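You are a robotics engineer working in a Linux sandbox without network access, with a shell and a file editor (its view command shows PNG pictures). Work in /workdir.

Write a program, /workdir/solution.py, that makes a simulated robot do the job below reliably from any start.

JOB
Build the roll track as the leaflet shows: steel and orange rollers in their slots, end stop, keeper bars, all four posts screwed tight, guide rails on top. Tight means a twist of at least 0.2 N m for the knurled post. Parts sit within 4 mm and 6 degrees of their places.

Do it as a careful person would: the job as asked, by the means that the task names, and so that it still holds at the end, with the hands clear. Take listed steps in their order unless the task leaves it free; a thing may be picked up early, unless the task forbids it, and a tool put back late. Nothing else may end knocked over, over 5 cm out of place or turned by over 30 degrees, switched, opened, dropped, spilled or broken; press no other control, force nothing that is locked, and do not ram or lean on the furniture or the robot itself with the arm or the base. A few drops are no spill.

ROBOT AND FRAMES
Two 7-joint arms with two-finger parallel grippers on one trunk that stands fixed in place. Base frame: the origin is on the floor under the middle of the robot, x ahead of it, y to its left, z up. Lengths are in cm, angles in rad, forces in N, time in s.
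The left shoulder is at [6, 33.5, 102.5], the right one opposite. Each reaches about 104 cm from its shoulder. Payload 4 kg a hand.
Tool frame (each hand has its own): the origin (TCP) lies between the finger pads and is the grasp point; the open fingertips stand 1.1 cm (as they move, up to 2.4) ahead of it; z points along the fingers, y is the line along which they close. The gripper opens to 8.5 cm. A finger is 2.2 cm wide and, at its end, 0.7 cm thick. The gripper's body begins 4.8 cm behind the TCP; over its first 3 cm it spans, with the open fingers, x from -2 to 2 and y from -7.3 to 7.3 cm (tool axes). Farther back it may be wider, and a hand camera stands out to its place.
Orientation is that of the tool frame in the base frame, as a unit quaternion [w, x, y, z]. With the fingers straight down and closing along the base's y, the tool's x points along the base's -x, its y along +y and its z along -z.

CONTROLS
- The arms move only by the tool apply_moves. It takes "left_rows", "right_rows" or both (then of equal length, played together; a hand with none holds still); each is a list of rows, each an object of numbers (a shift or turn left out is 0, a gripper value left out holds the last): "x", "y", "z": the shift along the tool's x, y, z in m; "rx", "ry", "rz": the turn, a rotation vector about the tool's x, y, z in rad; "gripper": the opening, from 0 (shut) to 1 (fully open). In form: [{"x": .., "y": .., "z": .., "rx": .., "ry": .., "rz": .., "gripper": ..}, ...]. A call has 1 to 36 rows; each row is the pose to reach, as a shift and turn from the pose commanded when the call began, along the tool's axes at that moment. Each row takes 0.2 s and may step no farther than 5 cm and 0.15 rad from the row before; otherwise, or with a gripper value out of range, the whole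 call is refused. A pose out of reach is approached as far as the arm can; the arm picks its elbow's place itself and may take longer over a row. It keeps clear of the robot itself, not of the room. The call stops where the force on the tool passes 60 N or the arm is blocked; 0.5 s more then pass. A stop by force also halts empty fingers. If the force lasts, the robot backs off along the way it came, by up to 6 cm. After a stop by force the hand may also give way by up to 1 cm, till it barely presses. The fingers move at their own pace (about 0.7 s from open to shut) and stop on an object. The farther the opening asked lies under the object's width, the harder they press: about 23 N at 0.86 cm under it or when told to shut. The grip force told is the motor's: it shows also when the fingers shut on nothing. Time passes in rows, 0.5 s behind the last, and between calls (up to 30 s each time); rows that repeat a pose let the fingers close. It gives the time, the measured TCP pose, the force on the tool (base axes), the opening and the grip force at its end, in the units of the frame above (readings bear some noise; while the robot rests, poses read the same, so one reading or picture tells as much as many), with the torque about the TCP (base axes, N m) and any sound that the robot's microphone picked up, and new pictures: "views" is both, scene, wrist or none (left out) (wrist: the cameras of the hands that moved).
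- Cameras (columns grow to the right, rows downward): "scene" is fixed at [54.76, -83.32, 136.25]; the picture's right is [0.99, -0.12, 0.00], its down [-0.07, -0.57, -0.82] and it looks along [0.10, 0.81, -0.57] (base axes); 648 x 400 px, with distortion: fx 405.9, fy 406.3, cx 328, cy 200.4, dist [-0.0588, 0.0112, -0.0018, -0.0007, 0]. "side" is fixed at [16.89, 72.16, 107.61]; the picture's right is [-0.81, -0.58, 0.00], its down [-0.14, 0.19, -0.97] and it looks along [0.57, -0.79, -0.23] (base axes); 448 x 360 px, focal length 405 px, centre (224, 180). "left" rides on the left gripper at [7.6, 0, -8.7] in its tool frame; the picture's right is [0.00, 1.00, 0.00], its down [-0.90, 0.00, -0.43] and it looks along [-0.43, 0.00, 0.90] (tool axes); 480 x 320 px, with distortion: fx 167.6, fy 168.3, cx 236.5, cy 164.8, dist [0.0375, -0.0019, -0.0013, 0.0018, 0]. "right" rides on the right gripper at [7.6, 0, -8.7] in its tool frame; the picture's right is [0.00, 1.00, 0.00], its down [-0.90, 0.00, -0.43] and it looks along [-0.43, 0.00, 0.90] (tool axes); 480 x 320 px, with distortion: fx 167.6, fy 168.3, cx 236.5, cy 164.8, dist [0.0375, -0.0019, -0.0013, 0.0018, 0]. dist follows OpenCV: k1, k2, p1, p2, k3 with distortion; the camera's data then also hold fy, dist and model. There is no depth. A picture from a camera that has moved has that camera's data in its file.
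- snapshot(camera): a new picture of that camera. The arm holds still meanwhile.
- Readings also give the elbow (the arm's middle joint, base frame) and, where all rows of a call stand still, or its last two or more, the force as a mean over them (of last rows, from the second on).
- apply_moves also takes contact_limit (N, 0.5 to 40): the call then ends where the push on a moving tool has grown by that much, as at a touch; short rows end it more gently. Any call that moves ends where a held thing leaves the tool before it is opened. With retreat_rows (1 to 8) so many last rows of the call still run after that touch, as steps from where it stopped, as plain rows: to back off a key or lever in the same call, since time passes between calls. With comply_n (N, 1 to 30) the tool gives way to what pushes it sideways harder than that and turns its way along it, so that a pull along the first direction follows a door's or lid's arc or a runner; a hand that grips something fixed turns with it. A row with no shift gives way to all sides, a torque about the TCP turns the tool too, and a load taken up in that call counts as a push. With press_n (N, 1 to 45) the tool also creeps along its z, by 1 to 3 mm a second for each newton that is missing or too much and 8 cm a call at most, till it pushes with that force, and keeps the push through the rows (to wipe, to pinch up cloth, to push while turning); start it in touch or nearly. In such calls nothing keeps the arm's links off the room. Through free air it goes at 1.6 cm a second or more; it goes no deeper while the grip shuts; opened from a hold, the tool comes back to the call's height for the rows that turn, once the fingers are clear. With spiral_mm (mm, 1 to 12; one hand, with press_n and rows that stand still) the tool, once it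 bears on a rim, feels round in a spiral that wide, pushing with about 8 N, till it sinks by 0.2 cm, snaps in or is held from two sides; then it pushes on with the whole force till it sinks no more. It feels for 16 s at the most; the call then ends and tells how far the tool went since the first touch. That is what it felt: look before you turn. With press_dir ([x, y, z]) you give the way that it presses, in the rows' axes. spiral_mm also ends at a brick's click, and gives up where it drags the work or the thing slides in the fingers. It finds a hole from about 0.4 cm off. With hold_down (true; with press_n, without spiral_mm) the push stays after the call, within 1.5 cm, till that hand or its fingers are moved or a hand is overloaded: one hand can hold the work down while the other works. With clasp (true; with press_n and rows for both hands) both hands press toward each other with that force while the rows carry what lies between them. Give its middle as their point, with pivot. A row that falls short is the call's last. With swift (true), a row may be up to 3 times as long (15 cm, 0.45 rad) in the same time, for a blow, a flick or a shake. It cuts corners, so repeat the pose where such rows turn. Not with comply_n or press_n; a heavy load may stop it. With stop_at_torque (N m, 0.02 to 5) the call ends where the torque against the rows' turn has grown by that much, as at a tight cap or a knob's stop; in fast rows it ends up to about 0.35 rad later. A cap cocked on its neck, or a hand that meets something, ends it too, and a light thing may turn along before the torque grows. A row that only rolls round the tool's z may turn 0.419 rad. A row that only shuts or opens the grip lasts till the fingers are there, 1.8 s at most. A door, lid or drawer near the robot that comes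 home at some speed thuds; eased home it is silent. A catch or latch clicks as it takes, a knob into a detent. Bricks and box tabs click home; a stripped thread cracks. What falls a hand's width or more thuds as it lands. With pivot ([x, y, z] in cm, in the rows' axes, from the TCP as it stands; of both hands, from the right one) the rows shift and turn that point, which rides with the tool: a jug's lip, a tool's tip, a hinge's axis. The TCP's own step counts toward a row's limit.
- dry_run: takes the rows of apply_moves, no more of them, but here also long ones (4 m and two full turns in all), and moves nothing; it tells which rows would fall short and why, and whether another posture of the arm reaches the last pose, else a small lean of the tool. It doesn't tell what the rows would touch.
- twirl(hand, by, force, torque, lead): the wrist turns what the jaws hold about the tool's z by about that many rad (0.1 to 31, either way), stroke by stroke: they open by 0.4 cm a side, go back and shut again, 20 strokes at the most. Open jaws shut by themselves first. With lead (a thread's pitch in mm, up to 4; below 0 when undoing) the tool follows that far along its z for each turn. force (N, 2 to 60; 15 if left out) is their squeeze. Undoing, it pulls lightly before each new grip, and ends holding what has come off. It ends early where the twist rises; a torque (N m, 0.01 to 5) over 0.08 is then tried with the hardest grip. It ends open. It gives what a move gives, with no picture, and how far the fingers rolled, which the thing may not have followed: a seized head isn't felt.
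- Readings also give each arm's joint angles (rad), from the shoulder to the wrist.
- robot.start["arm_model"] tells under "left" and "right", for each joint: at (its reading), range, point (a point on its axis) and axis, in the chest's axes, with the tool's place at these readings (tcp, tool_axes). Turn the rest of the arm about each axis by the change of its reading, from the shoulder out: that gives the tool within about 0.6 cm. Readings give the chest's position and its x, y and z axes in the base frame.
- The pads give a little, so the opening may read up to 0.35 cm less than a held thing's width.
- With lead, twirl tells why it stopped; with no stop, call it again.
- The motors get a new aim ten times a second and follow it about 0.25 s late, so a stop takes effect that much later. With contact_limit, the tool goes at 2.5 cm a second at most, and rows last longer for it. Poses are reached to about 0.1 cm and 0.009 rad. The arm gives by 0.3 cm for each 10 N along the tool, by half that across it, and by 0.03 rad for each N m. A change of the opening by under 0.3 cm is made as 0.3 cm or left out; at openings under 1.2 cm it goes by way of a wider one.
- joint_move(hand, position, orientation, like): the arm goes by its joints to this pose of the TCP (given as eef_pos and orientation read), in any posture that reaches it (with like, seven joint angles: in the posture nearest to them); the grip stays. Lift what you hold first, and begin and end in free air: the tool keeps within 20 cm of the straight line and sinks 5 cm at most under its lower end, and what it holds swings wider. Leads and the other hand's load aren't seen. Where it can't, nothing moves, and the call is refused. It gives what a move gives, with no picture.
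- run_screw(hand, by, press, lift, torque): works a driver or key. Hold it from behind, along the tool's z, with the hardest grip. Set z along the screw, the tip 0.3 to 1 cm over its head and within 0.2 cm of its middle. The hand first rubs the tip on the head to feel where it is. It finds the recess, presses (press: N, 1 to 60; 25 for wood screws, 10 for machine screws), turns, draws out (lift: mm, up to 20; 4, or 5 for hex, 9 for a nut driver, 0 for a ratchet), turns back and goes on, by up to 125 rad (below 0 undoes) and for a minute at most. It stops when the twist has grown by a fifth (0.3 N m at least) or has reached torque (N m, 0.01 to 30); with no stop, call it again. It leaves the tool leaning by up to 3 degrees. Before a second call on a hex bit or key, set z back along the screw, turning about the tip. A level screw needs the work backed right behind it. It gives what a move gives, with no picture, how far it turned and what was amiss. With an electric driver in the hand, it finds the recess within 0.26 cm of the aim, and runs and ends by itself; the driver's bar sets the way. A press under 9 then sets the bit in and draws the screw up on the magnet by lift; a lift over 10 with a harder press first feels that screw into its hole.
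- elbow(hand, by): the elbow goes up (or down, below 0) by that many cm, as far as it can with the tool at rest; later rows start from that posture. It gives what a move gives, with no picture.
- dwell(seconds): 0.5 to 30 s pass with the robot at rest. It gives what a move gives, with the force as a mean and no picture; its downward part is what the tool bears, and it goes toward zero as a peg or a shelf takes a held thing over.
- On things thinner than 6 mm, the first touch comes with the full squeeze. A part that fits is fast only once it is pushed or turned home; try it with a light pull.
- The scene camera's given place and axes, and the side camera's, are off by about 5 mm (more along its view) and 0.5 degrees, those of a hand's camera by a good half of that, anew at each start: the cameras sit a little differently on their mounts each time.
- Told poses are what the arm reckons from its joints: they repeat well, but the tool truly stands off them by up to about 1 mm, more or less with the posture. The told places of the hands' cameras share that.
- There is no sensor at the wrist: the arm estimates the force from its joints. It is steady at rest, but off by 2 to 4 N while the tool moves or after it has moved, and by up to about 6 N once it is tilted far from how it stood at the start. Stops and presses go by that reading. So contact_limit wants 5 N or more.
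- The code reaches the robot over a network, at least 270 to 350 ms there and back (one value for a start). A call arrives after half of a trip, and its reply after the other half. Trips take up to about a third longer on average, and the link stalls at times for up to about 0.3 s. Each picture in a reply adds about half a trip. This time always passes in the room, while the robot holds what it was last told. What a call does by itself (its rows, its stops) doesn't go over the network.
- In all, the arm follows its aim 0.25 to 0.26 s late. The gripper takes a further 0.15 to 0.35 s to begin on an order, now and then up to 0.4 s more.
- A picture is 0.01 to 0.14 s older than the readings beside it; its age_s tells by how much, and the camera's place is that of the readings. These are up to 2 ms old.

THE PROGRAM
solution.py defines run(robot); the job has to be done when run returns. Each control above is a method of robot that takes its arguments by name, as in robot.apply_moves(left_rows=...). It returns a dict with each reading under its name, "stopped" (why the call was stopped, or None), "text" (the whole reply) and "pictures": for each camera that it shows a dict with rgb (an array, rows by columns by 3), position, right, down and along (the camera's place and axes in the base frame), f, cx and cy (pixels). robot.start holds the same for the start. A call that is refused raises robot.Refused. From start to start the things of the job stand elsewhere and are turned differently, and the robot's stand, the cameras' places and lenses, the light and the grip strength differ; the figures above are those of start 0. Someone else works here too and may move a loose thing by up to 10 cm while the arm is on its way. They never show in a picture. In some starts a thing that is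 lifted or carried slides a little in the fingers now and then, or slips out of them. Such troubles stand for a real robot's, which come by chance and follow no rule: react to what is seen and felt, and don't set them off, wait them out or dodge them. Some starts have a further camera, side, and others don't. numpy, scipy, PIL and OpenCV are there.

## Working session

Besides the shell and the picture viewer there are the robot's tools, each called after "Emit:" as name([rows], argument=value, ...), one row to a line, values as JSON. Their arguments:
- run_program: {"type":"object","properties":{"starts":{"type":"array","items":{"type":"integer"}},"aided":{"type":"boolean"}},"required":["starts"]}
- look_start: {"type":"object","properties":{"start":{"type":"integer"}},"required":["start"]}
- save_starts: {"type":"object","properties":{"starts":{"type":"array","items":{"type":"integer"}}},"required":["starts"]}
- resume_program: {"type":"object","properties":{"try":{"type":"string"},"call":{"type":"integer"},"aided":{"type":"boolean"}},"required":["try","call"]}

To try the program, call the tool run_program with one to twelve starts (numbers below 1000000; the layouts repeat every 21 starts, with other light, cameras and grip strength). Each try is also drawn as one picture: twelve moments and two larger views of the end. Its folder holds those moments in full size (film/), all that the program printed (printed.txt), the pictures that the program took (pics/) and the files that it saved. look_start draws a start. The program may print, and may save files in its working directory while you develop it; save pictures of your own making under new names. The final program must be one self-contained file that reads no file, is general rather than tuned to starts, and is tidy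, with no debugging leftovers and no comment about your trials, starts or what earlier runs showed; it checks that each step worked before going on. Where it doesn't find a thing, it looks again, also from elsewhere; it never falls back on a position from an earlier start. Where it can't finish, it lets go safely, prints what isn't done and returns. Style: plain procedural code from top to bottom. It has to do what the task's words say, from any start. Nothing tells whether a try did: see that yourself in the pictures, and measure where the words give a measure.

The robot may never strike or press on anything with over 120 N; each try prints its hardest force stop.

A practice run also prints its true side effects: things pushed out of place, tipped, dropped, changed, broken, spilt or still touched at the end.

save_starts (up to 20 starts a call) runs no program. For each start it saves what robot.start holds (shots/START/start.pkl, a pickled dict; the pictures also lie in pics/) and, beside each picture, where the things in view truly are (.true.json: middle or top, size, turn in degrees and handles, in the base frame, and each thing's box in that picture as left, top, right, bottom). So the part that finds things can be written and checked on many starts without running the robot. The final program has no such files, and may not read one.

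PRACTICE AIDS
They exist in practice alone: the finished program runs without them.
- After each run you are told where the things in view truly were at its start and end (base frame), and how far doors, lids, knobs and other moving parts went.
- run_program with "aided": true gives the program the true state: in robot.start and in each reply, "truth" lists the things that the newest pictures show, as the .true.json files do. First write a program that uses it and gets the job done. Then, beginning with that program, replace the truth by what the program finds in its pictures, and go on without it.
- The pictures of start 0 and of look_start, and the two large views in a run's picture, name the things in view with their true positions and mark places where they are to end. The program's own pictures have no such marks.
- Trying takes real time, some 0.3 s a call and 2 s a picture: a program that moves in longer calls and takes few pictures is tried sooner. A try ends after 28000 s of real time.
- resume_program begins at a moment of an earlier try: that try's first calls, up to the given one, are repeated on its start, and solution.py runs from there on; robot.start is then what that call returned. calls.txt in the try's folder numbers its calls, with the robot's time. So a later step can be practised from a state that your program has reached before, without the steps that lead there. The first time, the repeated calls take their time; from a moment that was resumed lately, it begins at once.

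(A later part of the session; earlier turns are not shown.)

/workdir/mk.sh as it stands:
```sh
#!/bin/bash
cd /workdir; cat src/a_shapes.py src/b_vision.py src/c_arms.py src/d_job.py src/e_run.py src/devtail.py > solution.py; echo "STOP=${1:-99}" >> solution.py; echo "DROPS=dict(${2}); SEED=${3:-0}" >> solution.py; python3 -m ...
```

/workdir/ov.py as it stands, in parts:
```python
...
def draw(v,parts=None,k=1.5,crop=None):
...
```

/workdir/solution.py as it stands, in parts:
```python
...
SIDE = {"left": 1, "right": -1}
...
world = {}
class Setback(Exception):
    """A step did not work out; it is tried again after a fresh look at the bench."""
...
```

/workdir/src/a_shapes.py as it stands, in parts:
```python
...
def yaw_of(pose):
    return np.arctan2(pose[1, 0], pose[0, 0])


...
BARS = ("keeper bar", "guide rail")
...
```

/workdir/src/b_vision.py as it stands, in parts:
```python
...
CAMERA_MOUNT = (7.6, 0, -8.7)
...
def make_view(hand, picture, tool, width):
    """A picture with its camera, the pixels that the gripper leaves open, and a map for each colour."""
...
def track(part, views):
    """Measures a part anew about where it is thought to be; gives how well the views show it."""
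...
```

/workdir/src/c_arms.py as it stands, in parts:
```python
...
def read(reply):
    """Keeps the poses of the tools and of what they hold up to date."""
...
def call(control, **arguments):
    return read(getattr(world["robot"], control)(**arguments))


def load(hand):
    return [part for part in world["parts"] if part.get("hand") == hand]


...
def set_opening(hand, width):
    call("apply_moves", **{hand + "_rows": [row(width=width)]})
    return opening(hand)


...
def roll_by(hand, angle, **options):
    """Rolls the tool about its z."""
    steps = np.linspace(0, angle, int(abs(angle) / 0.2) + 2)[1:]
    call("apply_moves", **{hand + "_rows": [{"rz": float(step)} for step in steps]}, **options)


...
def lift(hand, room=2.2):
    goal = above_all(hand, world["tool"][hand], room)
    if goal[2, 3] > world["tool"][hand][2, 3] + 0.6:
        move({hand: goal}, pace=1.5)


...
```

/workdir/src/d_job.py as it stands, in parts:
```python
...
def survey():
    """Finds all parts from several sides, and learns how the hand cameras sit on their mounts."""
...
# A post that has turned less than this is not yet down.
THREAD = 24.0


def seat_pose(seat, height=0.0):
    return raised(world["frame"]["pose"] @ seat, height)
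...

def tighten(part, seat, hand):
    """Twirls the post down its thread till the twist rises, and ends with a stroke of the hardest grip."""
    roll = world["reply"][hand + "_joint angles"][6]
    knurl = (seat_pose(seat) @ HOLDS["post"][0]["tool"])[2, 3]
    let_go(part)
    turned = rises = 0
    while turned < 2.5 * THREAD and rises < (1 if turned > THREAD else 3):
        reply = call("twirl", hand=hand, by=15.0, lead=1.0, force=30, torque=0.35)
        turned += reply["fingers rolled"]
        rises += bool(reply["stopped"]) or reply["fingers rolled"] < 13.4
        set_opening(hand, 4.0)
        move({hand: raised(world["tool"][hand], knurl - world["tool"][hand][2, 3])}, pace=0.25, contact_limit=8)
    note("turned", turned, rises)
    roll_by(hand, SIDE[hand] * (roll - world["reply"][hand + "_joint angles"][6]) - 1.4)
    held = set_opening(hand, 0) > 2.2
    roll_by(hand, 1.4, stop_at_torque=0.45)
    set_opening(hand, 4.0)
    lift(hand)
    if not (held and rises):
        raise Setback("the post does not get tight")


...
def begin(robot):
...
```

```bash
cd /workdir; nproc; python3 - <<'E'
import glob,os,time
for r in sorted(glob.glob('runs/01[4-9]*')+glob.glob('runs/02*')):
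    fs=glob.glob(r+'/r0*.pkl')+glob.glob(r+'/film.png')
    t=[os.path.getmtime(f) for f in fs]
    if t: print(r[5:],time.strftime('%H:%M',time.gmtime(min(t))),time.strftime('%H:%M',time.gmtime(max(t))),end=' | ')
E
```

```text
2
014_start21 00:00 09:27 | 014_start30 00:00 09:26 | 014_start31 00:00 09:26 | 014_start33 00:00 09:27 | 014_start34 00:00 09:26 | 014_start37 00:00 09:26 | 014_start40 00:00 09:27 | 014_start41 00:00 09:24 | 014_start51 00:00 09:28 | 014_start54 00:00 09:27 | 014_start58 00:00 09:27 | 014_start61 00:00 09:26 | 015_start30 00:00 10:27 | 015_start41 00:00 10:36 | 015_start5 00:00 10:37 | 016_start10 00:00 11:08 | 016_start40 00:00 11:53 | 016_start9 00:00 12:02 | 017_start10 00:00 13:22 | 017_start33 00:00 12:57 | 017_start9 00:00 12:58 | 018_start33 00:00 14:13 | 019_start33 00:00 15:13 | 020_start12 00:00 15:54 | 020_start13 00:00 15:57 | 021_start12 00:00 16:33 | 022_start33 00:00 17:26 | 
```

```bash
cd /workdir && python3 - <<'E'
def sub(f,a,b):
    s=open(f).read(); assert s.count(a)==1,(f,a,s.count(a)); open(f,'w').write(s.replace(a,b))
d='src/d_job.py'
sub('src/c_arms.py','''    call("apply_moves", **{hand + "_rows": [{"rz"''','''    return call("apply_moves", **{hand + "_rows": [{"rz"''')
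sub(d,'''def tighten(part, seat, hand):
    """Twirls the post down its thread till the twist rises, and ends with a stroke of the hardest grip."""
''','''def hard_stroke(hand, roll, limit=0.45):
    """Turns a post with the hardest grip, up to the limit or till the fingers slip; gives the twist that was felt."""
    roll_by(hand, SIDE[hand] * (roll - world["reply"][hand + "_joint angles"][6]) - 1.4)
    held = set_opening(hand, 0) > 2.2
    stroke = roll_by(hand, 1.4, stop_at_torque=limit)
    set_opening(hand, 4.0)
    eased = stroke[hand + "_ft_torque"][2] - world["reply"][hand + "_ft_torque"][2]
    return held * (limit if stroke["stopped"] else eased)


def tighten(part, seat, hand):
    """Twirls the post down its thread till the twist rises, and ends with strokes of the hardest grip."""
''')
sub(d,'''    roll_by(hand, SIDE[hand] * (roll - world["reply"][hand + "_joint angles"][6]) - 1.4)
    held = set_opening(hand, 0) > 2.2
    roll_by(hand, 1.4, stop_at_torque=0.45)
    set_opening(hand, 4.0)
    lift(hand)
    if not (held and rises):
        raise Setback("the post does not get tight")
''','''    felt = 0.0
    for _ in range(4):
        felt = max(felt, hard_stroke(hand, roll))
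        if felt >= TIGHT:
            break
    lift(hand)
    if not rises or felt < TIGHT - TWIST_DOUBT:
        raise Setback("the post does not get tight")
    print("Post screwed down, twist %.2f N m." % felt)
''')
sub(d,'''THREAD = 24.0
''','''THREAD = 24.0
# The twist of a tight post, and how far the arm's estimate of it may be off, in N m.
TIGHT, TWIST_DOUBT = 0.2, 0.1
''')
E
python3 fin.py && python3 -m py_compile solution.py && grep -n 'note\|DROP\|pickle\|open(' solution.py; cp solution.py final_v1.py
```

```text
Traceback (most recent call last):
  File "/workdir/fin.py", line 13, in <module>
    elif isinstance(n,ast.Assign): top|={x.id for x in n.targets}
                                         ^^^^
AttributeError: 'Tuple' object has no attribute 'id'
```

Emit:
run_program(starts=[100,101,102,103,104,105,106,107,108,109,110,111])

```text
start 100: the program ran to its end; ended at 887 s after 312 calls; force stops 0; side effects: none; picture: runs/023_start100/film.png
truly, at the start (base frame, cm): track frame middle [78.0, 2.3, 77.3], turned -94.0 degrees; steel roller middle [73.7, 25.8, 76.4], turned -100.0 degrees; steel roller middle [76.1, -28.8, 76.4], turned -66.0 degrees; rubber brake roller middle [76.2, 39.6, 76.4], turned -100.0 degrees; steel roller middle [73.3, -22.4, 76.4], turned -66.0 degrees; rubber brake roller middle [75.0, 32.7, 76.4], turned -100.0 degrees; end stop middle [63.7, -39.4, 76.5], turned -64.0 degrees; keeper bar middle [62.6, 13.5, 74.4], turned -91.0 degrees; guide rail middle [56.4, 14.0, 74.6], turned -82.0 degrees; keeper bar middle [61.2, -13.9, 74.4], turned -90.0 degrees; guide rail middle [56.2, -14.5, 74.6], turned -89.0 degrees; knurled post middle [57.2, 35.0, 77.0], turned -100.0 degrees;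 knurled post middle [57.7, -31.9, 77.0], turned -93.0 degrees; knurled post middle [58.0, 30.3, 77.0], turned -89.0 degrees; knurled post middle [64.7, -31.0, 77.0], turned -61.0 degrees; long roller rack middle [75.0, 32.8, 74.5], turned -100.0 degrees
truly, at the end (base frame, cm): track frame middle [77.9, 2.3, 77.3], turned -94.0 degrees; steel roller middle [73.7, 25.8, 76.4], turned -100.0 degrees; steel roller middle [76.1, -28.8, 76.4], turned -66.0 degrees; rubber brake roller middle [76.2, 39.6, 76.4], turned -100.0 degrees; steel roller middle [73.3, -22.4, 76.4], turned -66.0 degrees; rubber brake roller middle [75.0, 32.7, 76.4], turned -100.0 degrees; end stop middle [63.7, -39.4, 76.5], turned -64.0 degrees; keeper bar middle [66.1, 54.9, 74.4], turned 0.0 degrees; guide rail middle [66.0, 60.9, 74.6], turned 0.0 degrees; keeper bar middle [66.0, -55.0, 74.4], turned -180.0 degrees; guide rail middle [66.0, -61.0, 74.6], turned 180.0 degrees; knurled post middle [57.2, 35.0, 77.0], turned -100.0 degrees; knurled post middle [57.7, -31.9, 77.0], turned -93.0 degrees; knurled post middle [58.0, 30.3, 77.0], turned -89.0 degrees; knurled post middle [64.7, -31.0, 77.0], turned -61.0 degrees; long roller rack middle [75.0, 32.8, 74.5], turned -100.0 degrees
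Setback: the fingers missed the frame.
Setback: the fingers missed the frame.
Setback: the fingers missed the frame.
Setback: the fingers missed the frame.
Setback: the fingers missed the frame.
Setback: the fingers missed the frame.
Setback: the fingers missed the frame.
Setback: the fingers missed the frame.
Setback: the fingers missed the frame.
Setback: the fingers missed the frame.
Setback: the fingers missed the frame.
Setback: the fingers missed the frame.
Setback: the fingers missed the frame.
Setback: the fingers missed the frame.
Setback: the fingers missed the frame.
Stopped: the fingers missed the frame. Not done: steel roller, steel roller, steel roller, orange roller, orange roller, end stop, keeper bar, keeper bar, post, post, post, post, guide rail, guide rail.

start 101: the program ran to its end; ended at 1636 s after 440 calls; force stops 0; side effects: none; picture: runs/023_start101/film.png
truly, at the start (base frame, cm): track frame middle [75.9, 0.9, 77.3], turned -76.0 degrees; steel roller middle [72.8, 24.3, 76.4], turned -103.0 degrees; steel roller middle [78.1, -29.4, 76.4], turned -76.0 degrees; rubber brake roller middle [75.9, 37.9, 76.4], turned -103.0 degrees; steel roller middle [76.4, -22.6, 76.4], turned -76.0 degrees; rubber brake roller middle [74.4, 31.1, 76.4], turned -103.0 degrees; end stop middle [70.8, -41.6, 76.5], turned -104.0 degrees; keeper bar middle [61.4, 15.8, 74.4], turned -91.0 degrees; guide rail middle [54.9, 14.3, 74.6], turned -87.0 degrees; keeper bar middle [60.5, -14.4, 74.4], turned -94.0 degrees; guide rail middle [53.8, -17.6, 74.6], turned -91.0 degrees; knurled post middle [63.2, 38.9, 77.0], turned -117.0 degrees; knurled post middle [57.0, -35.0, 77.0], turned -76.0 degrees; knurled post middle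 [61.7, 31.4, 77.0], turned -91.0 degrees; knurled post middle [64.6, -32.7, 77.0], turned -88.0 degrees; short roller rack middle [77.2, -25.8, 74.5], turned -76.0 degrees
truly, at the end (base frame, cm): track frame middle [73.7, 1.1, 77.3], turned -77.0 degrees; steel roller middle [70.7, 12.9, 78.0], turned -77.0 degrees; steel roller middle [74.4, -2.8, 78.0], turned -77.0 degrees; rubber brake roller middle [73.3, 2.4, 78.0], turned -77.0 degrees; steel roller middle [71.9, 7.6, 78.0], turned -77.0 degrees; rubber brake roller middle [75.7, -8.1, 78.0], turned -77.0 degrees; end stop middle [76.7, -12.4, 79.5], turned -77.0 degrees; keeper bar middle [80.3, 4.1, 78.9], turned -77.0 degrees; guide rail middle [80.2, 4.0, 84.4], turned -77.0 degrees; keeper bar middle [66.4, 0.9, 78.9], turned -77.0 degrees; guide rail middle [66.4, 0.8, 84.4], turned -77.0 degrees; knurled post middle [78.4, 12.0, 82.4], turned -161.0 degrees; knurled post middle [82.1, -3.8, 82.4], turned -32.0 degrees; knurled post middle [64.6, 8.7, 82.4], turned -133.0 degrees; knurled post middle [68.3, -7.0, 82.4], turned -47.0 degrees; long roller rack middle [74.4, 31.2, 74.5], turned -103.0 degrees
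Post screwed down, twist 0.27 N m.
Post screwed down, twist 0.22 N m.
Post screwed down, twist 0.28 N m.
Post screwed down, twist 0.26 N m.
The roll track is built.

start 102: the program ran to its end; ended at 1476 s after 432 calls; force stops 0; side effects: none; picture: runs/023_start102/film.png
truly, at the start (base frame, cm): track frame middle [73.0, -0.9, 77.3], turned -92.0 degrees; steel roller middle [71.4, 23.0, 76.4], turned -126.0 degrees; steel roller middle [78.2, -30.0, 76.4], turned -81.0 degrees; rubber brake roller middle [79.6, 34.4, 76.4], turned -126.0 degrees; steel roller middle [77.0, -23.1, 76.4], turned -81.0 degrees; rubber brake roller middle [75.5, 28.7, 76.4], turned -126.0 degrees; end stop middle [62.4, -40.8, 76.5], turned -126.0 degrees; keeper bar middle [60.6, 14.6, 74.4], turned -89.0 degrees; guide rail middle [55.7, 13.4, 74.6], turned -89.0 degrees; keeper bar middle [60.3, -13.3, 74.4], turned -88.0 degrees; guide rail middle [55.1, -15.3, 74.6], turned -94.0 degrees; knurled post middle [56.3, 31.3, 77.0], turned -67.0 degrees; knurled post middle [54.1, -32.0, 77.0], turned -85.0 degrees; knurled post middle [63.1, 33.5, 77.0], turned -100.0 degrees; knurled post middle [63.7, -30.5, 77.0], turned -81.0 degrees; long roller rack middle [75.6, 28.8, 74.5], turned -126.0 degrees
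truly, at the end (base frame, cm): track frame middle [71.1, -1.4, 77.3], turned -92.0 degrees; steel roller middle [71.4, 10.8, 78.0], turned -92.0 degrees; steel roller middle [70.7, -5.4, 78.0], turned -92.0 degrees; rubber brake roller middle [70.5, -10.7, 78.0], turned -92.0 degrees; steel roller middle [71.2, 5.4, 78.0], turned -92.0 degrees; rubber brake roller middle [71.1, 0.0, 78.0], turned -93.0 degrees; end stop middle [70.4, -15.2, 79.5], turned -92.0 degrees; keeper bar middle [64.0, 0.3, 78.9], turned -93.0 degrees; guide rail middle [63.9, 0.2, 84.4], turned -92.0 degrees; keeper bar middle [78.3, -0.3, 78.9], turned -92.0 degrees; guide rail middle [78.1, -0.4, 84.4], turned -92.0 degrees; knurled post middle [64.3, 8.4, 82.4], turned -129.0 degrees; knurled post middle [77.9, -8.4, 82.4], turned -59.0 degrees; knurled post middle [78.5, 7.8, 82.4], turned -162.0 degrees; knurled post middle [63.7, -7.8, 82.4], turned -58.0 degrees; long roller rack middle [75.5, 28.8, 74.5], turned -126.0 degrees
Post screwed down, twist 0.45 N m.
Post screwed down, twist 0.27 N m.
Post screwed down, twist 0.21 N m.
Post screwed down, twist 0.45 N m.
The roll track is built.

start 103: the program ran to its end; ended at 1553 s after 437 calls; force stops 0; side effects: none; picture: runs/023_start103/film.png
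truly, at the start (base frame, cm): track frame middle [72.6, -0.7, 77.3], turned -88.0 degrees; steel roller middle [75.9, 21.2, 76.4], turned -101.0 degrees; steel roller middle [79.1, -30.7, 76.4], turned -83.0 degrees; rubber brake roller middle [78.6, 34.9, 76.4], turned -101.0 degrees; steel roller middle [78.3, -23.7, 76.4], turned -83.0 degrees; rubber brake roller middle [77.2, 28.0, 76.4], turned -101.0 degrees; end stop middle [70.5, -40.9, 76.5], turned -124.0 degrees; keeper bar middle [60.3, 15.8, 74.4], turned -93.0 degrees; guide rail middle [55.8, 12.4, 74.6], turned -88.0 degrees; keeper bar middle [60.6, -11.8, 74.4], turned -94.0 degrees; guide rail middle [55.7, -15.2, 74.6], turned -92.0 degrees; knurled post middle [57.0, 33.8, 77.0], turned -119.0 degrees; knurled post middle [58.3, -34.0, 77.0], turned -81.0 degrees; knurled post middle [65.2, 32.6, 77.0], turned -72.0 degrees; knurled post middle [66.6, -21.3, 77.0], turned -100.0 degrees; long roller rack middle [77.3, 28.2, 74.5], turned -101.0 degrees
truly, at the end (base frame, cm): track frame middle [70.6, -0.8, 77.3], turned -88.0 degrees; steel roller middle [70.0, 11.3, 78.0], turned -88.0 degrees; steel roller middle [70.5, -4.8, 78.0], turned -88.0 degrees; rubber brake roller middle [70.5, 0.6, 78.0], turned -88.0 degrees; steel roller middle [70.2, 5.9, 78.0], turned -88.0 degrees; rubber brake roller middle [70.6, -10.2, 78.0], turned -88.0 degrees; end stop middle [70.9, -14.6, 79.5], turned -89.0 degrees; keeper bar middle [77.6, 0.8, 78.9], turned -88.0 degrees; guide rail middle [77.5, 0.7, 84.4], turned -88.0 degrees; keeper bar middle [63.3, 0.4, 78.9], turned -88.0 degrees; guide rail middle [63.3, 0.3, 84.4], turned -88.0 degrees; knurled post middle [77.4, 8.9, 82.4],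 turned -175.0 degrees; knurled post middle [77.9, -7.3, 82.4], turned -50.0 degrees; knurled post middle [63.2, 8.5, 82.4], turned -121.0 degrees; knurled post middle [63.7, -7.7, 82.4], turned -97.0 degrees; long roller rack middle [77.3, 28.1, 74.5], turned -101.0 degrees
Post screwed down, twist 0.22 N m.
Post screwed down, twist 0.22 N m.
Post screwed down, twist 0.45 N m.
Post screwed down, twist 0.22 N m.
The roll track is built.

start 104: the program ran to its end; ended at 1779 s after 489 calls; force stops 0; side effects: none; picture: runs/023_start104/film.png
truly, at the start (base frame, cm): track frame middle [75.1, 0.9, 77.3], turned -79.0 degrees; steel roller middle [74.6, 24.9, 76.4], turned -105.0 degrees; steel roller middle [77.1, -31.6, 76.4], turned -84.0 degrees; rubber brake roller middle [78.3, 38.4, 76.4], turned -105.0 degrees; steel roller middle [76.4, -24.6, 76.4], turned -84.0 degrees; rubber brake roller middle [76.4, 31.6, 76.4], turned -105.0 degrees; end stop middle [71.2, -38.4, 76.5], turned -98.0 degrees; keeper bar middle [60.1, 16.1, 74.4], turned -93.0 degrees; guide rail middle [55.1, 12.2, 74.6], turned -90.0 degrees; keeper bar middle [60.7, -13.9, 74.4], turned -85.0 degrees; guide rail middle [55.7, -14.9, 74.6], turned -90.0 degrees; knurled post middle [55.6, 34.8, 77.0], turned -71.0 degrees; knurled post middle [55.9, -31.9, 77.0], turned -81.0 degrees; knurled post middle [63.0, 37.0, 77.0], turned -106.0 degrees; knurled post middle [62.2, -33.2, 77.0], turned -113.0 degrees; short roller rack middle [76.7, -27.9, 74.5], turned -84.0 degrees
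truly, at the end (base frame, cm): track frame middle [73.1, 1.0, 77.3], turned -80.0 degrees; steel roller middle [70.8, 12.9, 78.0], turned -80.0 degrees; steel roller middle [73.5, -3.0, 78.0], turned -80.0 degrees; rubber brake roller middle [72.6, 2.3, 78.0], turned -80.0 degrees; steel roller middle [71.7, 7.6, 78.0], turned -80.0 degrees; rubber brake roller middle [74.5, -8.3, 78.0], turned -80.0 degrees; end stop middle [75.3, -12.7, 79.5], turned -80.0 degrees; keeper bar middle [79.9, 3.5, 78.9], turned -80.0 degrees; guide rail middle [79.7, 3.5, 84.4], turned -80.0 degrees; keeper bar middle [65.8, 1.1, 78.9], turned -80.0 degrees; guide rail middle [65.8, 1.1, 84.4], turned -80.0 degrees; knurled post middle [64.5, 9.1, 82.4], turned -115.0 degrees; knurled post middle [67.2, -6.8, 82.4], turned -38.0 degrees; knurled post middle [78.5, 11.5, 82.4], turned -152.0 degrees; knurled post middle [81.2, -4.4, 82.4], turned -74.0 degrees; long roller rack middle [76.5, 31.7, 74.5], turned -105.0 degrees
Post screwed down, twist 0.12 N m.
Post screwed down, twist 0.20 N m.
Post screwed down, twist 0.13 N m.
Post screwed down, twist 0.15 N m.
The roll track is built.

start 105: the program ran to its end; ended at 1533 s after 438 calls; force stops 0; side effects: none; picture: runs/023_start105/film.png
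truly, at the start (base frame, cm): track frame middle [75.7, 1.3, 77.3], turned -97.0 degrees; steel roller middle [74.5, 22.7, 76.4], turned -99.0 degrees; steel roller middle [74.3, -30.4, 76.4], turned -77.0 degrees; rubber brake roller middle [76.7, 36.5, 76.4], turned -99.0 degrees; steel roller middle [72.7, -23.5, 76.4], turned -77.0 degrees; rubber brake roller middle [75.6, 29.6, 76.4], turned -99.0 degrees; end stop middle [75.9, -42.0, 76.5], turned -71.0 degrees; keeper bar middle [61.4, 17.1, 74.4], turned -83.0 degrees; guide rail middle [55.7, 15.2, 74.6], turned -87.0 degrees; keeper bar middle [60.4, -14.1, 74.4], turned -88.0 degrees; guide rail middle [56.1, -12.5, 74.6], turned -92.0 degrees; knurled post middle [65.6, 38.8, 77.0], turned -103.0 degrees; knurled post middle [64.6, -39.9, 77.0], turned -75.0 degrees; knurled post middle [60.2, 33.2, 77.0], turned -106.0 degrees; knurled post middle [62.6, -31.7, 77.0], turned -68.0 degrees; long roller rack middle [75.6, 29.7, 74.5], turned -99.0 degrees
truly, at the end (base frame, cm): track frame middle [73.5, 1.3, 77.3], turned -96.0 degrees; steel roller middle [74.5, 13.4, 78.0], turned -96.0 degrees; steel roller middle [72.9, -2.6, 78.0], turned -96.0 degrees; rubber brake roller middle [73.5, 2.7, 78.0], turned -96.0 degrees; steel roller middle [74.0, 8.1, 78.0], turned -96.0 degrees; rubber brake roller middle [72.3, -8.0, 78.0], turned -96.0 degrees; end stop middle [72.0, -12.4, 79.5], turned -96.0 degrees; keeper bar middle [80.8, 1.9, 78.9], turned -96.0 degrees; guide rail middle [80.6, 2.0, 84.4], turned -96.0 degrees; keeper bar middle [66.5, 3.4, 78.9], turned -96.0 degrees; guide rail middle [66.5, 3.4, 84.4], turned -96.0 degrees; knurled post middle [81.5, 10.1, 82.4], turned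 -168.0 degrees; knurled post middle [79.9, -6.1, 82.4], turned -52.0 degrees; knurled post middle [67.4, 11.5, 82.4], turned -171.0 degrees; knurled post middle [65.7, -4.6, 82.4], turned -28.0 degrees; short roller rack middle [73.5, -26.9, 74.5], turned -77.0 degrees
Post screwed down, twist 0.45 N m.
Post screwed down, twist 0.23 N m.
Post screwed down, twist 0.45 N m.
Post screwed down, twist 0.45 N m.
The roll track is built.

start 106: the program ran to its end; ended at 1584 s after 457 calls; force stops 0; side effects: none; picture: runs/023_start106/film.png
truly, at the start (base frame, cm): track frame middle [76.4, -1.2, 77.3], turned -81.0 degrees; steel roller middle [75.3, 26.9, 76.4], turned -99.0 degrees; steel roller middle [77.2, -30.1, 76.4], turned -90.0 degrees; rubber brake roller middle [77.5, 40.7, 76.4], turned -99.0 degrees; steel roller middle [77.1, -23.1, 76.4], turned -90.0 degrees; rubber brake roller middle [76.4, 33.8, 76.4], turned -99.0 degrees; end stop middle [76.1, -40.2, 76.5], turned -64.0 degrees; keeper bar middle [61.4, 13.7, 74.4], turned -90.0 degrees; guide rail middle [56.8, 14.1, 74.6], turned -84.0 degrees; keeper bar middle [61.5, -14.7, 74.4], turned -96.0 degrees; guide rail middle [54.9, -16.4, 74.6], turned -92.0 degrees; knurled post middle [55.9, 32.2, 77.0], turned -72.0 degrees; knurled post middle [64.0, -38.7, 77.0], turned -74.0 degrees; knurled post middle [62.9, 34.9, 77.0], turned -67.0 degrees; knurled post middle [61.5, -31.7, 77.0], turned -69.0 degrees; long roller rack middle [76.4, 33.9, 74.5], turned -99.0 degrees
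truly, at the end (base frame, cm): track frame middle [74.2, -1.2, 77.3], turned -83.0 degrees; steel roller middle [72.5, 10.9, 78.0], turned -83.0 degrees; steel roller middle [74.5, -5.1, 78.0], turned -83.0 degrees; rubber brake roller middle [75.2, -10.5, 78.0], turned -83.0 degrees; steel roller middle [73.2, 5.5, 78.0], turned -83.0 degrees; rubber brake roller middle [74.0, 0.2, 78.0], turned -83.0 degrees; end stop middle [75.9, -14.9, 79.5], turned -83.0 degrees; keeper bar middle [67.0, -0.6, 78.9], turned -83.0 degrees; guide rail middle [66.9, -0.8, 84.4], turned -83.0 degrees; keeper bar middle [81.1, 1.1, 78.9], turned -83.0 degrees; guide rail middle [81.0, 1.1, 84.4], turned -83.0 degrees; knurled post middle [66.0, 7.3, 82.4], turned -124.0 degrees; knurled post middle [82.1, -6.9, 82.4], turned -34.0 degrees; knurled post middle [80.0, 9.2, 82.4], turned -120.0 degrees; knurled post middle [68.0, -8.7, 82.4], turned -26.0 degrees; long roller rack middle [76.4, 33.9, 74.5], turned -99.0 degrees
Setback: the fingers met something on the way to the guide rail.
Post screwed down, twist 0.45 N m.
Post screwed down, twist 0.21 N m.
Post screwed down, twist 0.20 N m.
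Post screwed down, twist 0.24 N m.
The roll track is built.

start 107: the program ran to its end; ended at 1678 s after 475 calls; force stops 0; side effects: none; picture: runs/023_start107/film.png
truly, at the start (base frame, cm): track frame middle [76.3, -0.2, 77.3], turned -82.0 degrees; steel roller middle [76.7, 22.1, 76.4], turned -92.0 degrees; steel roller middle [76.3, -28.8, 76.4], turned -99.0 degrees; rubber brake roller middle [77.1, 36.1, 76.4], turned -92.0 degrees; steel roller middle [77.4, -21.9, 76.4], turned -99.0 degrees; rubber brake roller middle [76.9, 29.1, 76.4], turned -92.0 degrees; end stop middle [73.4, -36.7, 76.5], turned -100.0 degrees; keeper bar middle [61.0, 15.1, 74.4], turned -86.0 degrees; guide rail middle [55.3, 17.8, 74.6], turned -83.0 degrees; keeper bar middle [62.0, -15.1, 74.4], turned -98.0 degrees; guide rail middle [54.1, -11.7, 74.6], turned -88.0 degrees; knurled post middle [66.0, 22.1, 77.0], turned -89.0 degrees; knurled post middle [57.3, -36.0, 77.0], turned -105.0 degrees; knurled post middle [64.1, 35.7, 77.0], turned -92.0 degrees; knurled post middle [64.3, -36.5, 77.0], turned -59.0 degrees
truly, at the end (base frame, cm): track frame middle [74.1, -0.1, 77.3], turned -83.0 degrees; steel roller middle [72.3, 11.9, 78.0], turned -83.0 degrees; steel roller middle [74.4, -4.1, 78.0], turned -83.0 degrees; rubber brake roller middle [73.9, 1.2, 78.0], turned -83.0 degrees; steel roller middle [73.0, 6.6, 78.0], turned -83.0 degrees; rubber brake roller middle [75.1, -9.4, 78.0], turned -83.0 degrees; end stop middle [75.8, -13.8, 79.5], turned -83.0 degrees; keeper bar middle [81.0, 2.1, 78.9], turned -83.0 degrees; guide rail middle [80.9, 2.2, 84.4], turned -83.0 degrees; keeper bar middle [66.8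, 0.3, 78.9], turned -82.0 degrees; guide rail middle [66.8, 0.3, 84.4], turned -83.0 degrees; knurled post middle [65.8, 8.4, 82.4], turned -138.0 degrees; knurled post middle [67.9, -7.7, 82.4], turned -63.0 degrees; knurled post middle [79.9, 10.2, 82.4], turned -141.0 degrees; knurled post middle [82.0, -5.8, 82.4], turned -21.0 degrees; long roller rack middle [76.9, 29.2, 74.5], turned -92.0 degrees
Post screwed down, twist 0.19 N m.
Post screwed down, twist 0.19 N m.
Post screwed down, twist 0.19 N m.
Post screwed down, twist 0.22 N m.
The roll track is built.

start 108: the program ran to its end; ended at 1603 s after 459 calls; force stops 0; side effects: none; picture: runs/023_start108/film.png
truly, at the start (base frame, cm): track frame middle [78.2, 0.1, 77.3], turned -89.0 degrees; steel roller middle [73.1, 21.4, 76.4], turned -98.0 degrees; steel roller middle [76.9, -30.0, 76.4], turned -92.0 degrees; rubber brake roller middle [75.0, 35.2, 76.4], turned -98.0 degrees; steel roller middle [77.0, -23.0, 76.4], turned -92.0 degrees; rubber brake roller middle [74.0, 28.3, 76.4], turned -98.0 degrees; end stop middle [66.4, -40.0, 76.5], turned -117.0 degrees; keeper bar middle [61.2, 12.7, 74.4], turned -96.0 degrees; guide rail middle [54.2, 13.0, 74.6], turned -93.0 degrees; keeper bar middle [61.0, -14.5, 74.4], turned -90.0 degrees; guide rail middle [56.4, -14.2, 74.6], turned -93.0 degrees; knurled post middle [55.3, 30.7, 77.0], turned -108.0 degrees; knurled post middle [65.6, -23.5, 77.0], turned -92.0 degrees; knurled post middle [59.9, 33.4, 77.0], turned -77.0 degrees; knurled post middle [64.8, -30.6, 77.0], turned -115.0 degrees; short roller rack middle [77.0, -26.4, 74.5], turned -92.0 degrees
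truly, at the end (base frame, cm): track frame middle [75.8, -0.4, 77.3], turned -90.0 degrees; steel roller middle [75.6, 11.8, 78.0], turned -90.0 degrees; steel roller middle [75.7, -4.4, 78.0], turned -90.0 degrees; rubber brake roller middle [75.8, 1.0, 78.0], turned -90.0 degrees; steel roller middle [75.6, 6.4, 78.0], turned -90.0 degrees; rubber brake roller middle [75.7, -9.8, 78.0], turned -90.0 degrees; end stop middle [75.8, -14.2, 79.5], turned -90.0 degrees; keeper bar middle [83.0, 1.1, 78.9], turned -90.0 degrees; guide rail middle [82.8, 1.0, 84.4], turned -90.0 degrees; keeper bar middle [68.7, 1.1, 78.9], turned -90.0 degrees; guide rail middle [68.6, 0.9, 84.4], turned -90.0 degrees; knurled post middle [68.7, 9.1, 82.4], turned -166.0 degrees; knurled post middle [68.8, -7.1, 82.4], turned -56.0 degrees; knurled post middle [82.9, 9.1, 82.4], turned -166.0 degrees; knurled post middle [83.0, -7.1, 82.4], turned -89.0 degrees; long roller rack middle [74.1, 28.4, 74.5], turned -98.0 degrees
Setback: the fingers missed the keeper bar.
Post screwed down, twist 0.21 N m.
Post screwed down, twist 0.20 N m.
Post screwed down, twist 0.35 N m.
Post screwed down, twist 0.45 N m.
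The roll track is built.

start 109: the program ran to its end; ended at 541 s after 234 calls; force stops 0; side effects: none; picture: runs/023_start109/film.png
truly, at the start (base frame, cm): track frame middle [71.9, -0.2, 77.3], turned -91.0 degrees; steel roller middle [74.5, 22.0, 76.4], turned -99.0 degrees; steel roller middle [77.4, -28.9, 76.4], turned -78.0 degrees; rubber brake roller middle [76.7, 35.8, 76.4], turned -99.0 degrees; steel roller middle [75.9, -22.1, 76.4], turned -78.0 degrees; rubber brake roller middle [75.6, 28.9, 76.4], turned -99.0 degrees; end stop middle [86.8, -39.6, 76.5], turned -121.0 degrees; keeper bar middle [61.0, 14.5, 74.4], turned -90.0 degrees; guide rail middle [56.7, 13.2, 74.6], turned -85.0 degrees; keeper bar middle [60.6, -16.2, 74.4], turned -91.0 degrees; guide rail middle [55.7, -14.8, 74.6], turned -90.0 degrees; knurled post middle [57.6, 33.2, 77.0], turned -70.0 degrees; knurled post middle [63.2, -37.7, 77.0], turned -94.0 degrees; knurled post middle [62.8, 36.7, 77.0], turned -91.0 degrees; knurled post middle [58.2, -32.4, 77.0], turned -123.0 degrees
truly, at the end (base frame, cm): track frame middle [61.7, -0.8, 77.3], turned -91.0 degrees; steel roller middle [62.1, 11.4, 78.0], turned -91.0 degrees; steel roller middle [61.6, -4.7, 78.0], turned -91.0 degrees; rubber brake roller middle [61.7, 0.6, 78.0], turned -91.0 degrees; steel roller middle [61.9, 6.0, 78.0], turned -91.0 degrees; rubber brake roller middle [61.5, -10.2, 78.0], turned -92.0 degrees; end stop middle [61.4, -14.7, 79.5], turned -92.0 degrees; keeper bar middle [53.4, 14.5, 74.4], turned -91.0 degrees; guide rail middle [66.0, 61.0, 74.6], turned 0.0 degrees; keeper bar middle [68.8, 0.5, 78.9], turned -91.0 degrees;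 guide rail middle [66.1, -60.8, 74.6], turned -180.0 degrees; knurled post middle [57.6, 33.2, 77.0], turned -70.0 degrees; knurled post middle [63.2, -37.7, 77.0], turned -94.0 degrees; knurled post middle [62.8, 36.7, 77.0], turned -91.0 degrees; knurled post middle [58.2, -32.4, 77.0], turned -123.0 degrees; long roller rack middle [75.6, 29.0, 74.5], turned -99.0 degrees
Stopped: no hand reaches both the keeper bar and its seat. Not done: keeper bar, post, post, post, post, guide rail, guide rail.

start 110: the program ran to its end; ended at 1777 s after 530 calls; force stops 0; side effects: none; picture: runs/023_start110/film.png
truly, at the start (base frame, cm): track frame middle [72.3, -0.2, 77.3], turned -93.0 degrees; steel roller middle [74.3, 22.3, 76.4], turned -93.0 degrees; steel roller middle [79.6, -29.8, 76.4], turned -98.0 degrees; rubber brake roller middle [74.9, 36.3, 76.4], turned -93.0 degrees; steel roller middle [80.5, -22.9, 76.4], turned -98.0 degrees; rubber brake roller middle [74.6, 29.3, 76.4], turned -93.0 degrees; end stop middle [66.1, -39.8, 76.5], turned -83.0 degrees; keeper bar middle [61.0, 14.5, 74.4], turned -90.0 degrees; guide rail middle [57.4, 17.3, 74.6], turned -90.0 degrees; keeper bar middle [60.5, -14.6, 74.4], turned -93.0 degrees; guide rail middle [55.7, -16.0, 74.6], turned -86.0 degrees; knurled post middle [55.8, 34.4, 77.0], turned -97.0 degrees; knurled post middle [66.2, -26.2, 77.0], turned -108.0 degrees; knurled post middle [63.6, 31.1, 77.0], turned -112.0 degrees; knurled post middle [62.0, -32.7, 77.0], turned -58.0 degrees; short roller rack middle [80.1, -26.2, 74.5], turned -98.0 degrees
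truly, at the end (base frame, cm): track frame middle [70.3, -0.7, 77.3], turned -93.0 degrees; steel roller middle [70.8, 11.5, 78.0], turned -93.0 degrees; steel roller middle [69.9, -4.6, 78.0], turned -93.0 degrees; rubber brake roller middle [70.4, 0.7, 78.0], turned -93.0 degrees; steel roller middle [70.5, 6.1, 78.0], turned -93.0 degrees; rubber brake roller middle [69.7, -10.0, 78.0], turned -93.0 degrees; end stop middle [69.6, -14.5, 79.5], turned -93.0 degrees; keeper bar middle [77.5, 0.4, 78.9], turned -93.0 degrees; guide rail middle [77.4, 0.4, 84.4], turned -93.0 degrees; keeper bar middle [63.3, 1.2, 78.9], turned -93.0 degrees; guide rail middle [63.2, 1.0, 84.4], turned -93.0 degrees; knurled post middle [77.9, 8.5, 82.4], turned -158.0 degrees; knurled post middle [62.9, -7.0, 82.4], turned -81.0 degrees; knurled post middle [63.7, 9.2, 82.4], turned -174.0 degrees; knurled post middle [77.1, -7.7, 82.4], turned -30.0 degrees; long roller rack middle [74.6, 29.4, 74.5], turned -93.0 degrees
Setback: the fingers missed the keeper bar.
Setback: the fingers missed the keeper bar.
Setback: the fingers missed the keeper bar.
Setback: the fingers missed the keeper bar.
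Post screwed down, twist 0.17 N m.
Post screwed down, twist 0.23 N m.
Post screwed down, twist 0.21 N m.
Post screwed down, twist 0.17 N m.
The roll track is built.

start 111: the program ran to its end; ended at 1754 s after 477 calls; force stops 0; side effects: none; picture: runs/023_start111/film.png
truly, at the start (base frame, cm): track frame middle [74.6, 0.2, 77.3], turned -77.0 degrees; steel roller middle [76.0, 22.2, 76.4], turned -88.0 degrees; steel roller middle [77.1, -30.9, 76.4], turned -100.0 degrees; rubber brake roller middle [75.7, 36.2, 76.4], turned -88.0 degrees; steel roller middle [78.4, -24.0, 76.4], turned -100.0 degrees; rubber brake roller middle [75.9, 29.2, 76.4], turned -88.0 degrees; end stop middle [68.5, -38.9, 76.5], turned -82.0 degrees; keeper bar middle [60.7, 14.5, 74.4], turned -91.0 degrees; guide rail middle [55.5, 15.7, 74.6], turned -85.0 degrees; keeper bar middle [60.2, -16.1, 74.4], turned -87.0 degrees; guide rail middle [54.1, -11.9, 74.6], turned -90.0 degrees; knurled post middle [64.2, 37.0, 77.0], turned -109.0 degrees; knurled post middle [55.0, -33.5, 77.0], turned -72.0 degrees; knurled post middle [61.3, 30.5, 77.0], turned -99.0 degrees; knurled post middle [60.4, -32.6, 77.0], turned -92.0 degrees; short roller rack middle [77.8, -27.3, 74.5], turned -100.0 degrees
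truly, at the end (base frame, cm): track frame middle [72.5, 0.3, 77.3], turned -79.0 degrees; steel roller middle [70.0, 12.2, 78.0], turned -79.0 degrees; steel roller middle [73.1, -3.6, 78.0], turned -79.0 degrees; rubber brake roller middle [72.2, 1.7, 78.0], turned -79.0 degrees; steel roller middle [71.0, 6.9, 78.0], turned -79.0 degrees; rubber brake roller middle [74.2, -8.9, 78.0], turned -79.0 degrees; end stop middle [75.1, -13.3, 79.5], turned -79.0 degrees; keeper bar middle [79.3, 3.1, 78.9], turned -79.0 degrees; guide rail middle [79.2, 3.0, 84.4], turned -79.0 degrees; keeper bar middle [65.2, 0.3, 78.9], turned -79.0 degrees; guide rail middle [65.2, 0.2, 84.4], turned -79.0 degrees; knurled post middle [77.7, 11.0, 82.4], turned -153.0 degrees; knurled post middle [80.8, -4.9, 82.4], turned -27.0 degrees; knurled post middle [63.7, 8.3, 82.4], turned -144.0 degrees; knurled post middle [66.9, -7.6, 82.4], turned -44.0 degrees; long roller rack middle [75.8, 29.2, 74.5], turned -89.0 degrees
Post screwed down, twist 0.18 N m.
Post screwed down, twist 0.26 N m.
Post screwed down, twist 0.11 N m.
Post screwed down, twist 0.45 N m.
Setback: the fingers met something on the way to the guide rail.
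The roll track is built.
```

```bash
cd /workdir; sed -i 's/top|={x.id for x in n.targets}/top|={x.id for y in n.targets for x in ast.walk(y) if isinstance(x,ast.Name)}/' fin.py; cmp solution.py runs/023_start100/solution.py; ls runs/023_start100 runs/023_start100/pics | head -50 | tr '\n' ' '; echo; cat runs/023_start100/pics/$(ls runs/023_start100/pics | grep json | sed -n 20p); sed -n 68,100p runs/023_start100/calls.txt | tr '\n' ';'
```

```text
runs/023_start100: calls.txt film film.png pics printed.txt solution.py  runs/023_start100/pics: 000_left.json 000_left.png 000_right.json 000_right.png 000_scene.json 000_scene.png 000_side.json 000_side.png 005_left.json 005_left.png 006_right.json 006_right.png 009_left.json 009_left.png 010_right.json 010_right.png 013_left.json 013_left.png 014_right.json 014_right.png 017_left.json 017_left.png 018_right.json 018_right.png 022_right.json 022_right.png 028_right.json 028_right.png 033_right.json 033_right.png 042_right.json 042_right.png 047_right.json 047_right.png 052_right.json 052_right.png 061_left.json 061_left.png 066_left.json 066_left.png 072_left.json 
{"position": [57.27, 8.57, 86.72], "right": [-0.991, -0.1335, 0.0082], "down": [-0.1268, 0.957, 0.2608], "along": [-0.0427, 0.2574, -0.9653], "f": 167.6, "cx": 236.5, "cy": 164.8, "fy": 168.3, "dist": [0.0375, -0.0019, -0.0013, 0.0018, 0], "model": "radial", "age_s": 0.044}68 186.0 s apply_moves;69 190.9 s apply_moves;70 192.3 s apply_moves;71 194.2 s apply_moves;72 195.8 s apply_moves;73 200.2 s apply_moves;74 201.2 s apply_moves;75 202.4 s apply_moves;76 206.9 s apply_moves;77 207.9 s apply_moves;78 209.1 s apply_moves;79 215.6 s apply_moves;80 220.1 s apply_moves;81 221.2 s apply_moves;82 222.8 s apply_moves;83 226.8 s apply_moves;84 228.5 s apply_moves;85 229.5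 s apply_moves;86 232.3 s apply_moves;87 234.4 s apply_moves;88 239.3 s apply_moves;89 244.6 s apply_moves;90 245.7 s apply_moves;91 248.3 s apply_moves;92 249.4 s apply_moves;93 253.9 s apply_moves;94 254.9 s apply_moves;95 261.8 s apply_moves;96 266.6 s apply_moves;97 267.7 s apply_moves;98 269.4 s apply_moves;99 273.5 s apply_moves;100 274.9 s apply_moves;
```

View /workdir/runs/023_start100/film.png

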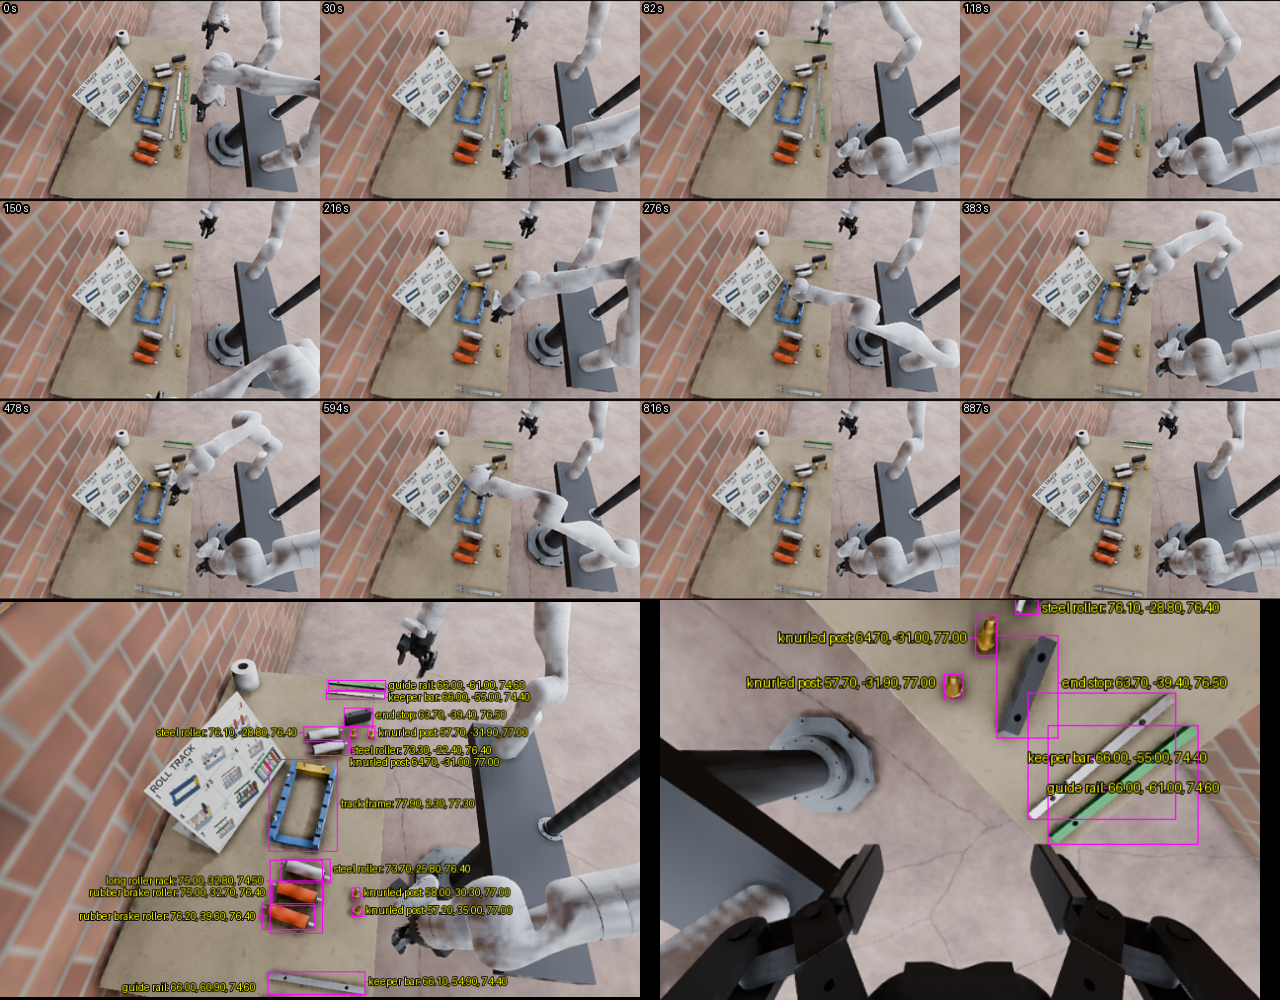

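```bash
cd /workdir && cat > op.py <<'E'
# offline views from the pictures of a final run
from ov import *
import ov,json,os
def picture(run,n):
    f=glob.glob('/workdir/runs/%s/pics/%03d_*.json'%(run,n))[0];p=json.load(open(f));h=f.split('_')[-1][:-5]
    p['rgb']=cv2.imread(f[:-4]+'png')[:,:,::-1]
    C=np.array([p[k] for k in('right','down','along')]).T
    a=np.arctan2(.43,.90);M=np.array([[0,1,0],[-np.cos(a),0,-np.sin(a)],[-np.sin(a),0,np.cos(a)]]).T
    T=np.eye(4);T[:3,:3]=Rotation.from_matrix(C@M.T).as_matrix();T[:3,3]=np.array(p['position'])-T[:3,:3]@CAMERA_MOUNT
    return h,p,T
def loadp(run,n,width=8.5):
    h,p,T=picture(run,n);world['tool'][h]=T;return make_view(h,p,T,width)
def numbers(run): return sorted({int(os.path.basename(f)[:3]) for f in glob.glob('/workdir/runs/%s/pics/*.json'%run)}-{0})
def start(run):
    f='/tmp/w_%s.pkl'%run
    if os.path.exists(f): world.clear();world.update(pickle.load(open(f,'rb')));return
    class R: start=pickle.load(open('/workdir/shots/0/start.pkl','rb'))
    begin(R);ns=iter(numbers(run));keep=ov.look_with_both,ov.swing,ov.note
    ov.look_with_both=lambda s:[loadp(run,next(ns)) for _ in 'lr'];ov.swing=lambda *a:0;ov.note=lambda *a:0
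    survey();ov.look_with_both,ov.swing,ov.note=keep
    pickle.dump({k:v for k,v in world.items() if k!='robot'},open(f,'wb'))
def sheet(ims):
    if len(ims)%2: ims.append(0*ims[0])
    cv2.imwrite('/workdir/pics/a.png',np.vstack([np.hstack(ims[i:i+2]) for i in range(0,len(ims),2)]))
E
cat > t_tmp.py <<'E'
from op import *
run='023_start100';start(run);print(numbers(run)[:45])
fr=world['frame'];print(fr['pose'][:3,3],np.degrees(yaw_of(fr['pose'])))
for p in world['parts']:
    if p['kind'] in BARS: p['lost']=True
ims=[]
for n in numbers(run)[20:40]:
    print(n,picture(run,n)[2][:3,3].round(1),end='; ')
E
python3 t_tmp.py
```

```text
[5, 6, 9, 10, 13, 14, 17, 18, 22, 28, 33, 42, 47, 52, 61, 66, 72, 79, 84, 89, 96, 98, 100, 101, 105, 110, 116, 118, 120, 124, 128, 135, 137, 139, 143, 147, 153, 155, 158, 161, 166, 172, 174, 176, 180]
[78.03665582  2.34732392 73.99871865] -93.86864273293203
96 [66.2 22.1 93.9]; 98 [ 65.9 -22.1  94. ]; 100 [62.8 20.  94. ]; 101 [ 62.6 -20.1  94. ]; 105 [71.   2.4 85.5]; 110 [71.   2.3 77.7]; 116 [65.4  9.1 94.9]; 118 [57.6 -8.9 94.9]; 120 [ 61.9 -17.2  94.9]; 124 [71.   2.4 85.5]; 128 [71.   2.3 77.7]; 135 [65.7  8.9 94.8]; 137 [57.5 -8.9 95. ]; 139 [ 62.  -17.2  94.9]; 143 [70.9  2.5 85.3]; 147 [71.   2.4 77.7]; 153 [65.6  9.  94.8]; 155 [57.6 -8.9 94.9]; 158 [ 62.  -17.2  95. ]; 161 [70.9  2.5 85.2]; 
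```

```bash
cd /workdir && cat > t_tmp.py <<'E'
from op import *
run='023_start100';start(run)
fr=world['frame']
for p in world['parts']:
    if p['kind'] in BARS: p['lost']=True
ims=[]
v=loadp(run,105,3.2);track(fr,[v]);ims.append(draw(v,[fr]))
v=loadp(run,110,1.6);ims.append(draw(v,[fr]));track(fr,[v]);ims.append(draw(v,[fr]))
ims.append(np.ascontiguousarray(cv2.resize((v['colours']['blue']*255).astype('u1'),None,fx=1.5,fy=1.5)[:,:,None].repeat(3,2)))
sheet(ims)
E
python3 t_tmp.py; grep -h -A1 'track frame\|along' runs/01[5-7]*/log.txt | grep 'track frame\|along' | cut -c1-60 | sort | head -20
```

```text
track frame 0.86 [ 0.07  0.05 -0.  ] -0.04
track frame 0.74 [ 0.02 -0.02  0.01] -0.02
along 0.01 0.46 [8.2  2.49 0.  ]
along 0.1 0.22 [ 1.49 -6.3  -0.  ]
along 0.22 0.41 [ 2.15 -5.84 -1.79]
along 0.39 0.89 [ 0.6  -7.28  0.  ]
along 0.49 0.73 [ 0.06 -5.03  0.77]
track frame 0.07 [ 0.27 -0.03 -0.  ] 1.71
track frame 0.22 [ 1.89 -6.86  0.  ] 9.52
track frame 0.66 [ 0.07 -0.01 -0.  ] -0.15
track frame 0.7 [ 0.04  0.08 -0.  ] -0.14
track frame 0.74 [ 0.   -0.03 -0.01] 0.02
track frame 0.74 [-0.02 -0.05 -0.02] -0.02
track frame 0.74 [-0.79 -0.32 -0.02] 0.51
track frame 0.75 [ 0.    0.   -0.02] 0.01
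track frame 0.75 [-0.01  0.   -0.  ] -0.01
track frame 0.76 [ 0.02  0.01 -0.01] -0.03
track frame 0.76 [ 0.05 -0.13 -0.01] -0.11
track frame 0.76 [-0.02 -0.   -0.01] 0.04
track frame 0.77 [-0.02  0.06  0.01] -0.09
track frame 0.77 [-0.06 -0.05 -0.  ] 0.06
track frame 0.77 [-0.07 -0.01 -0.03] 0.03
```

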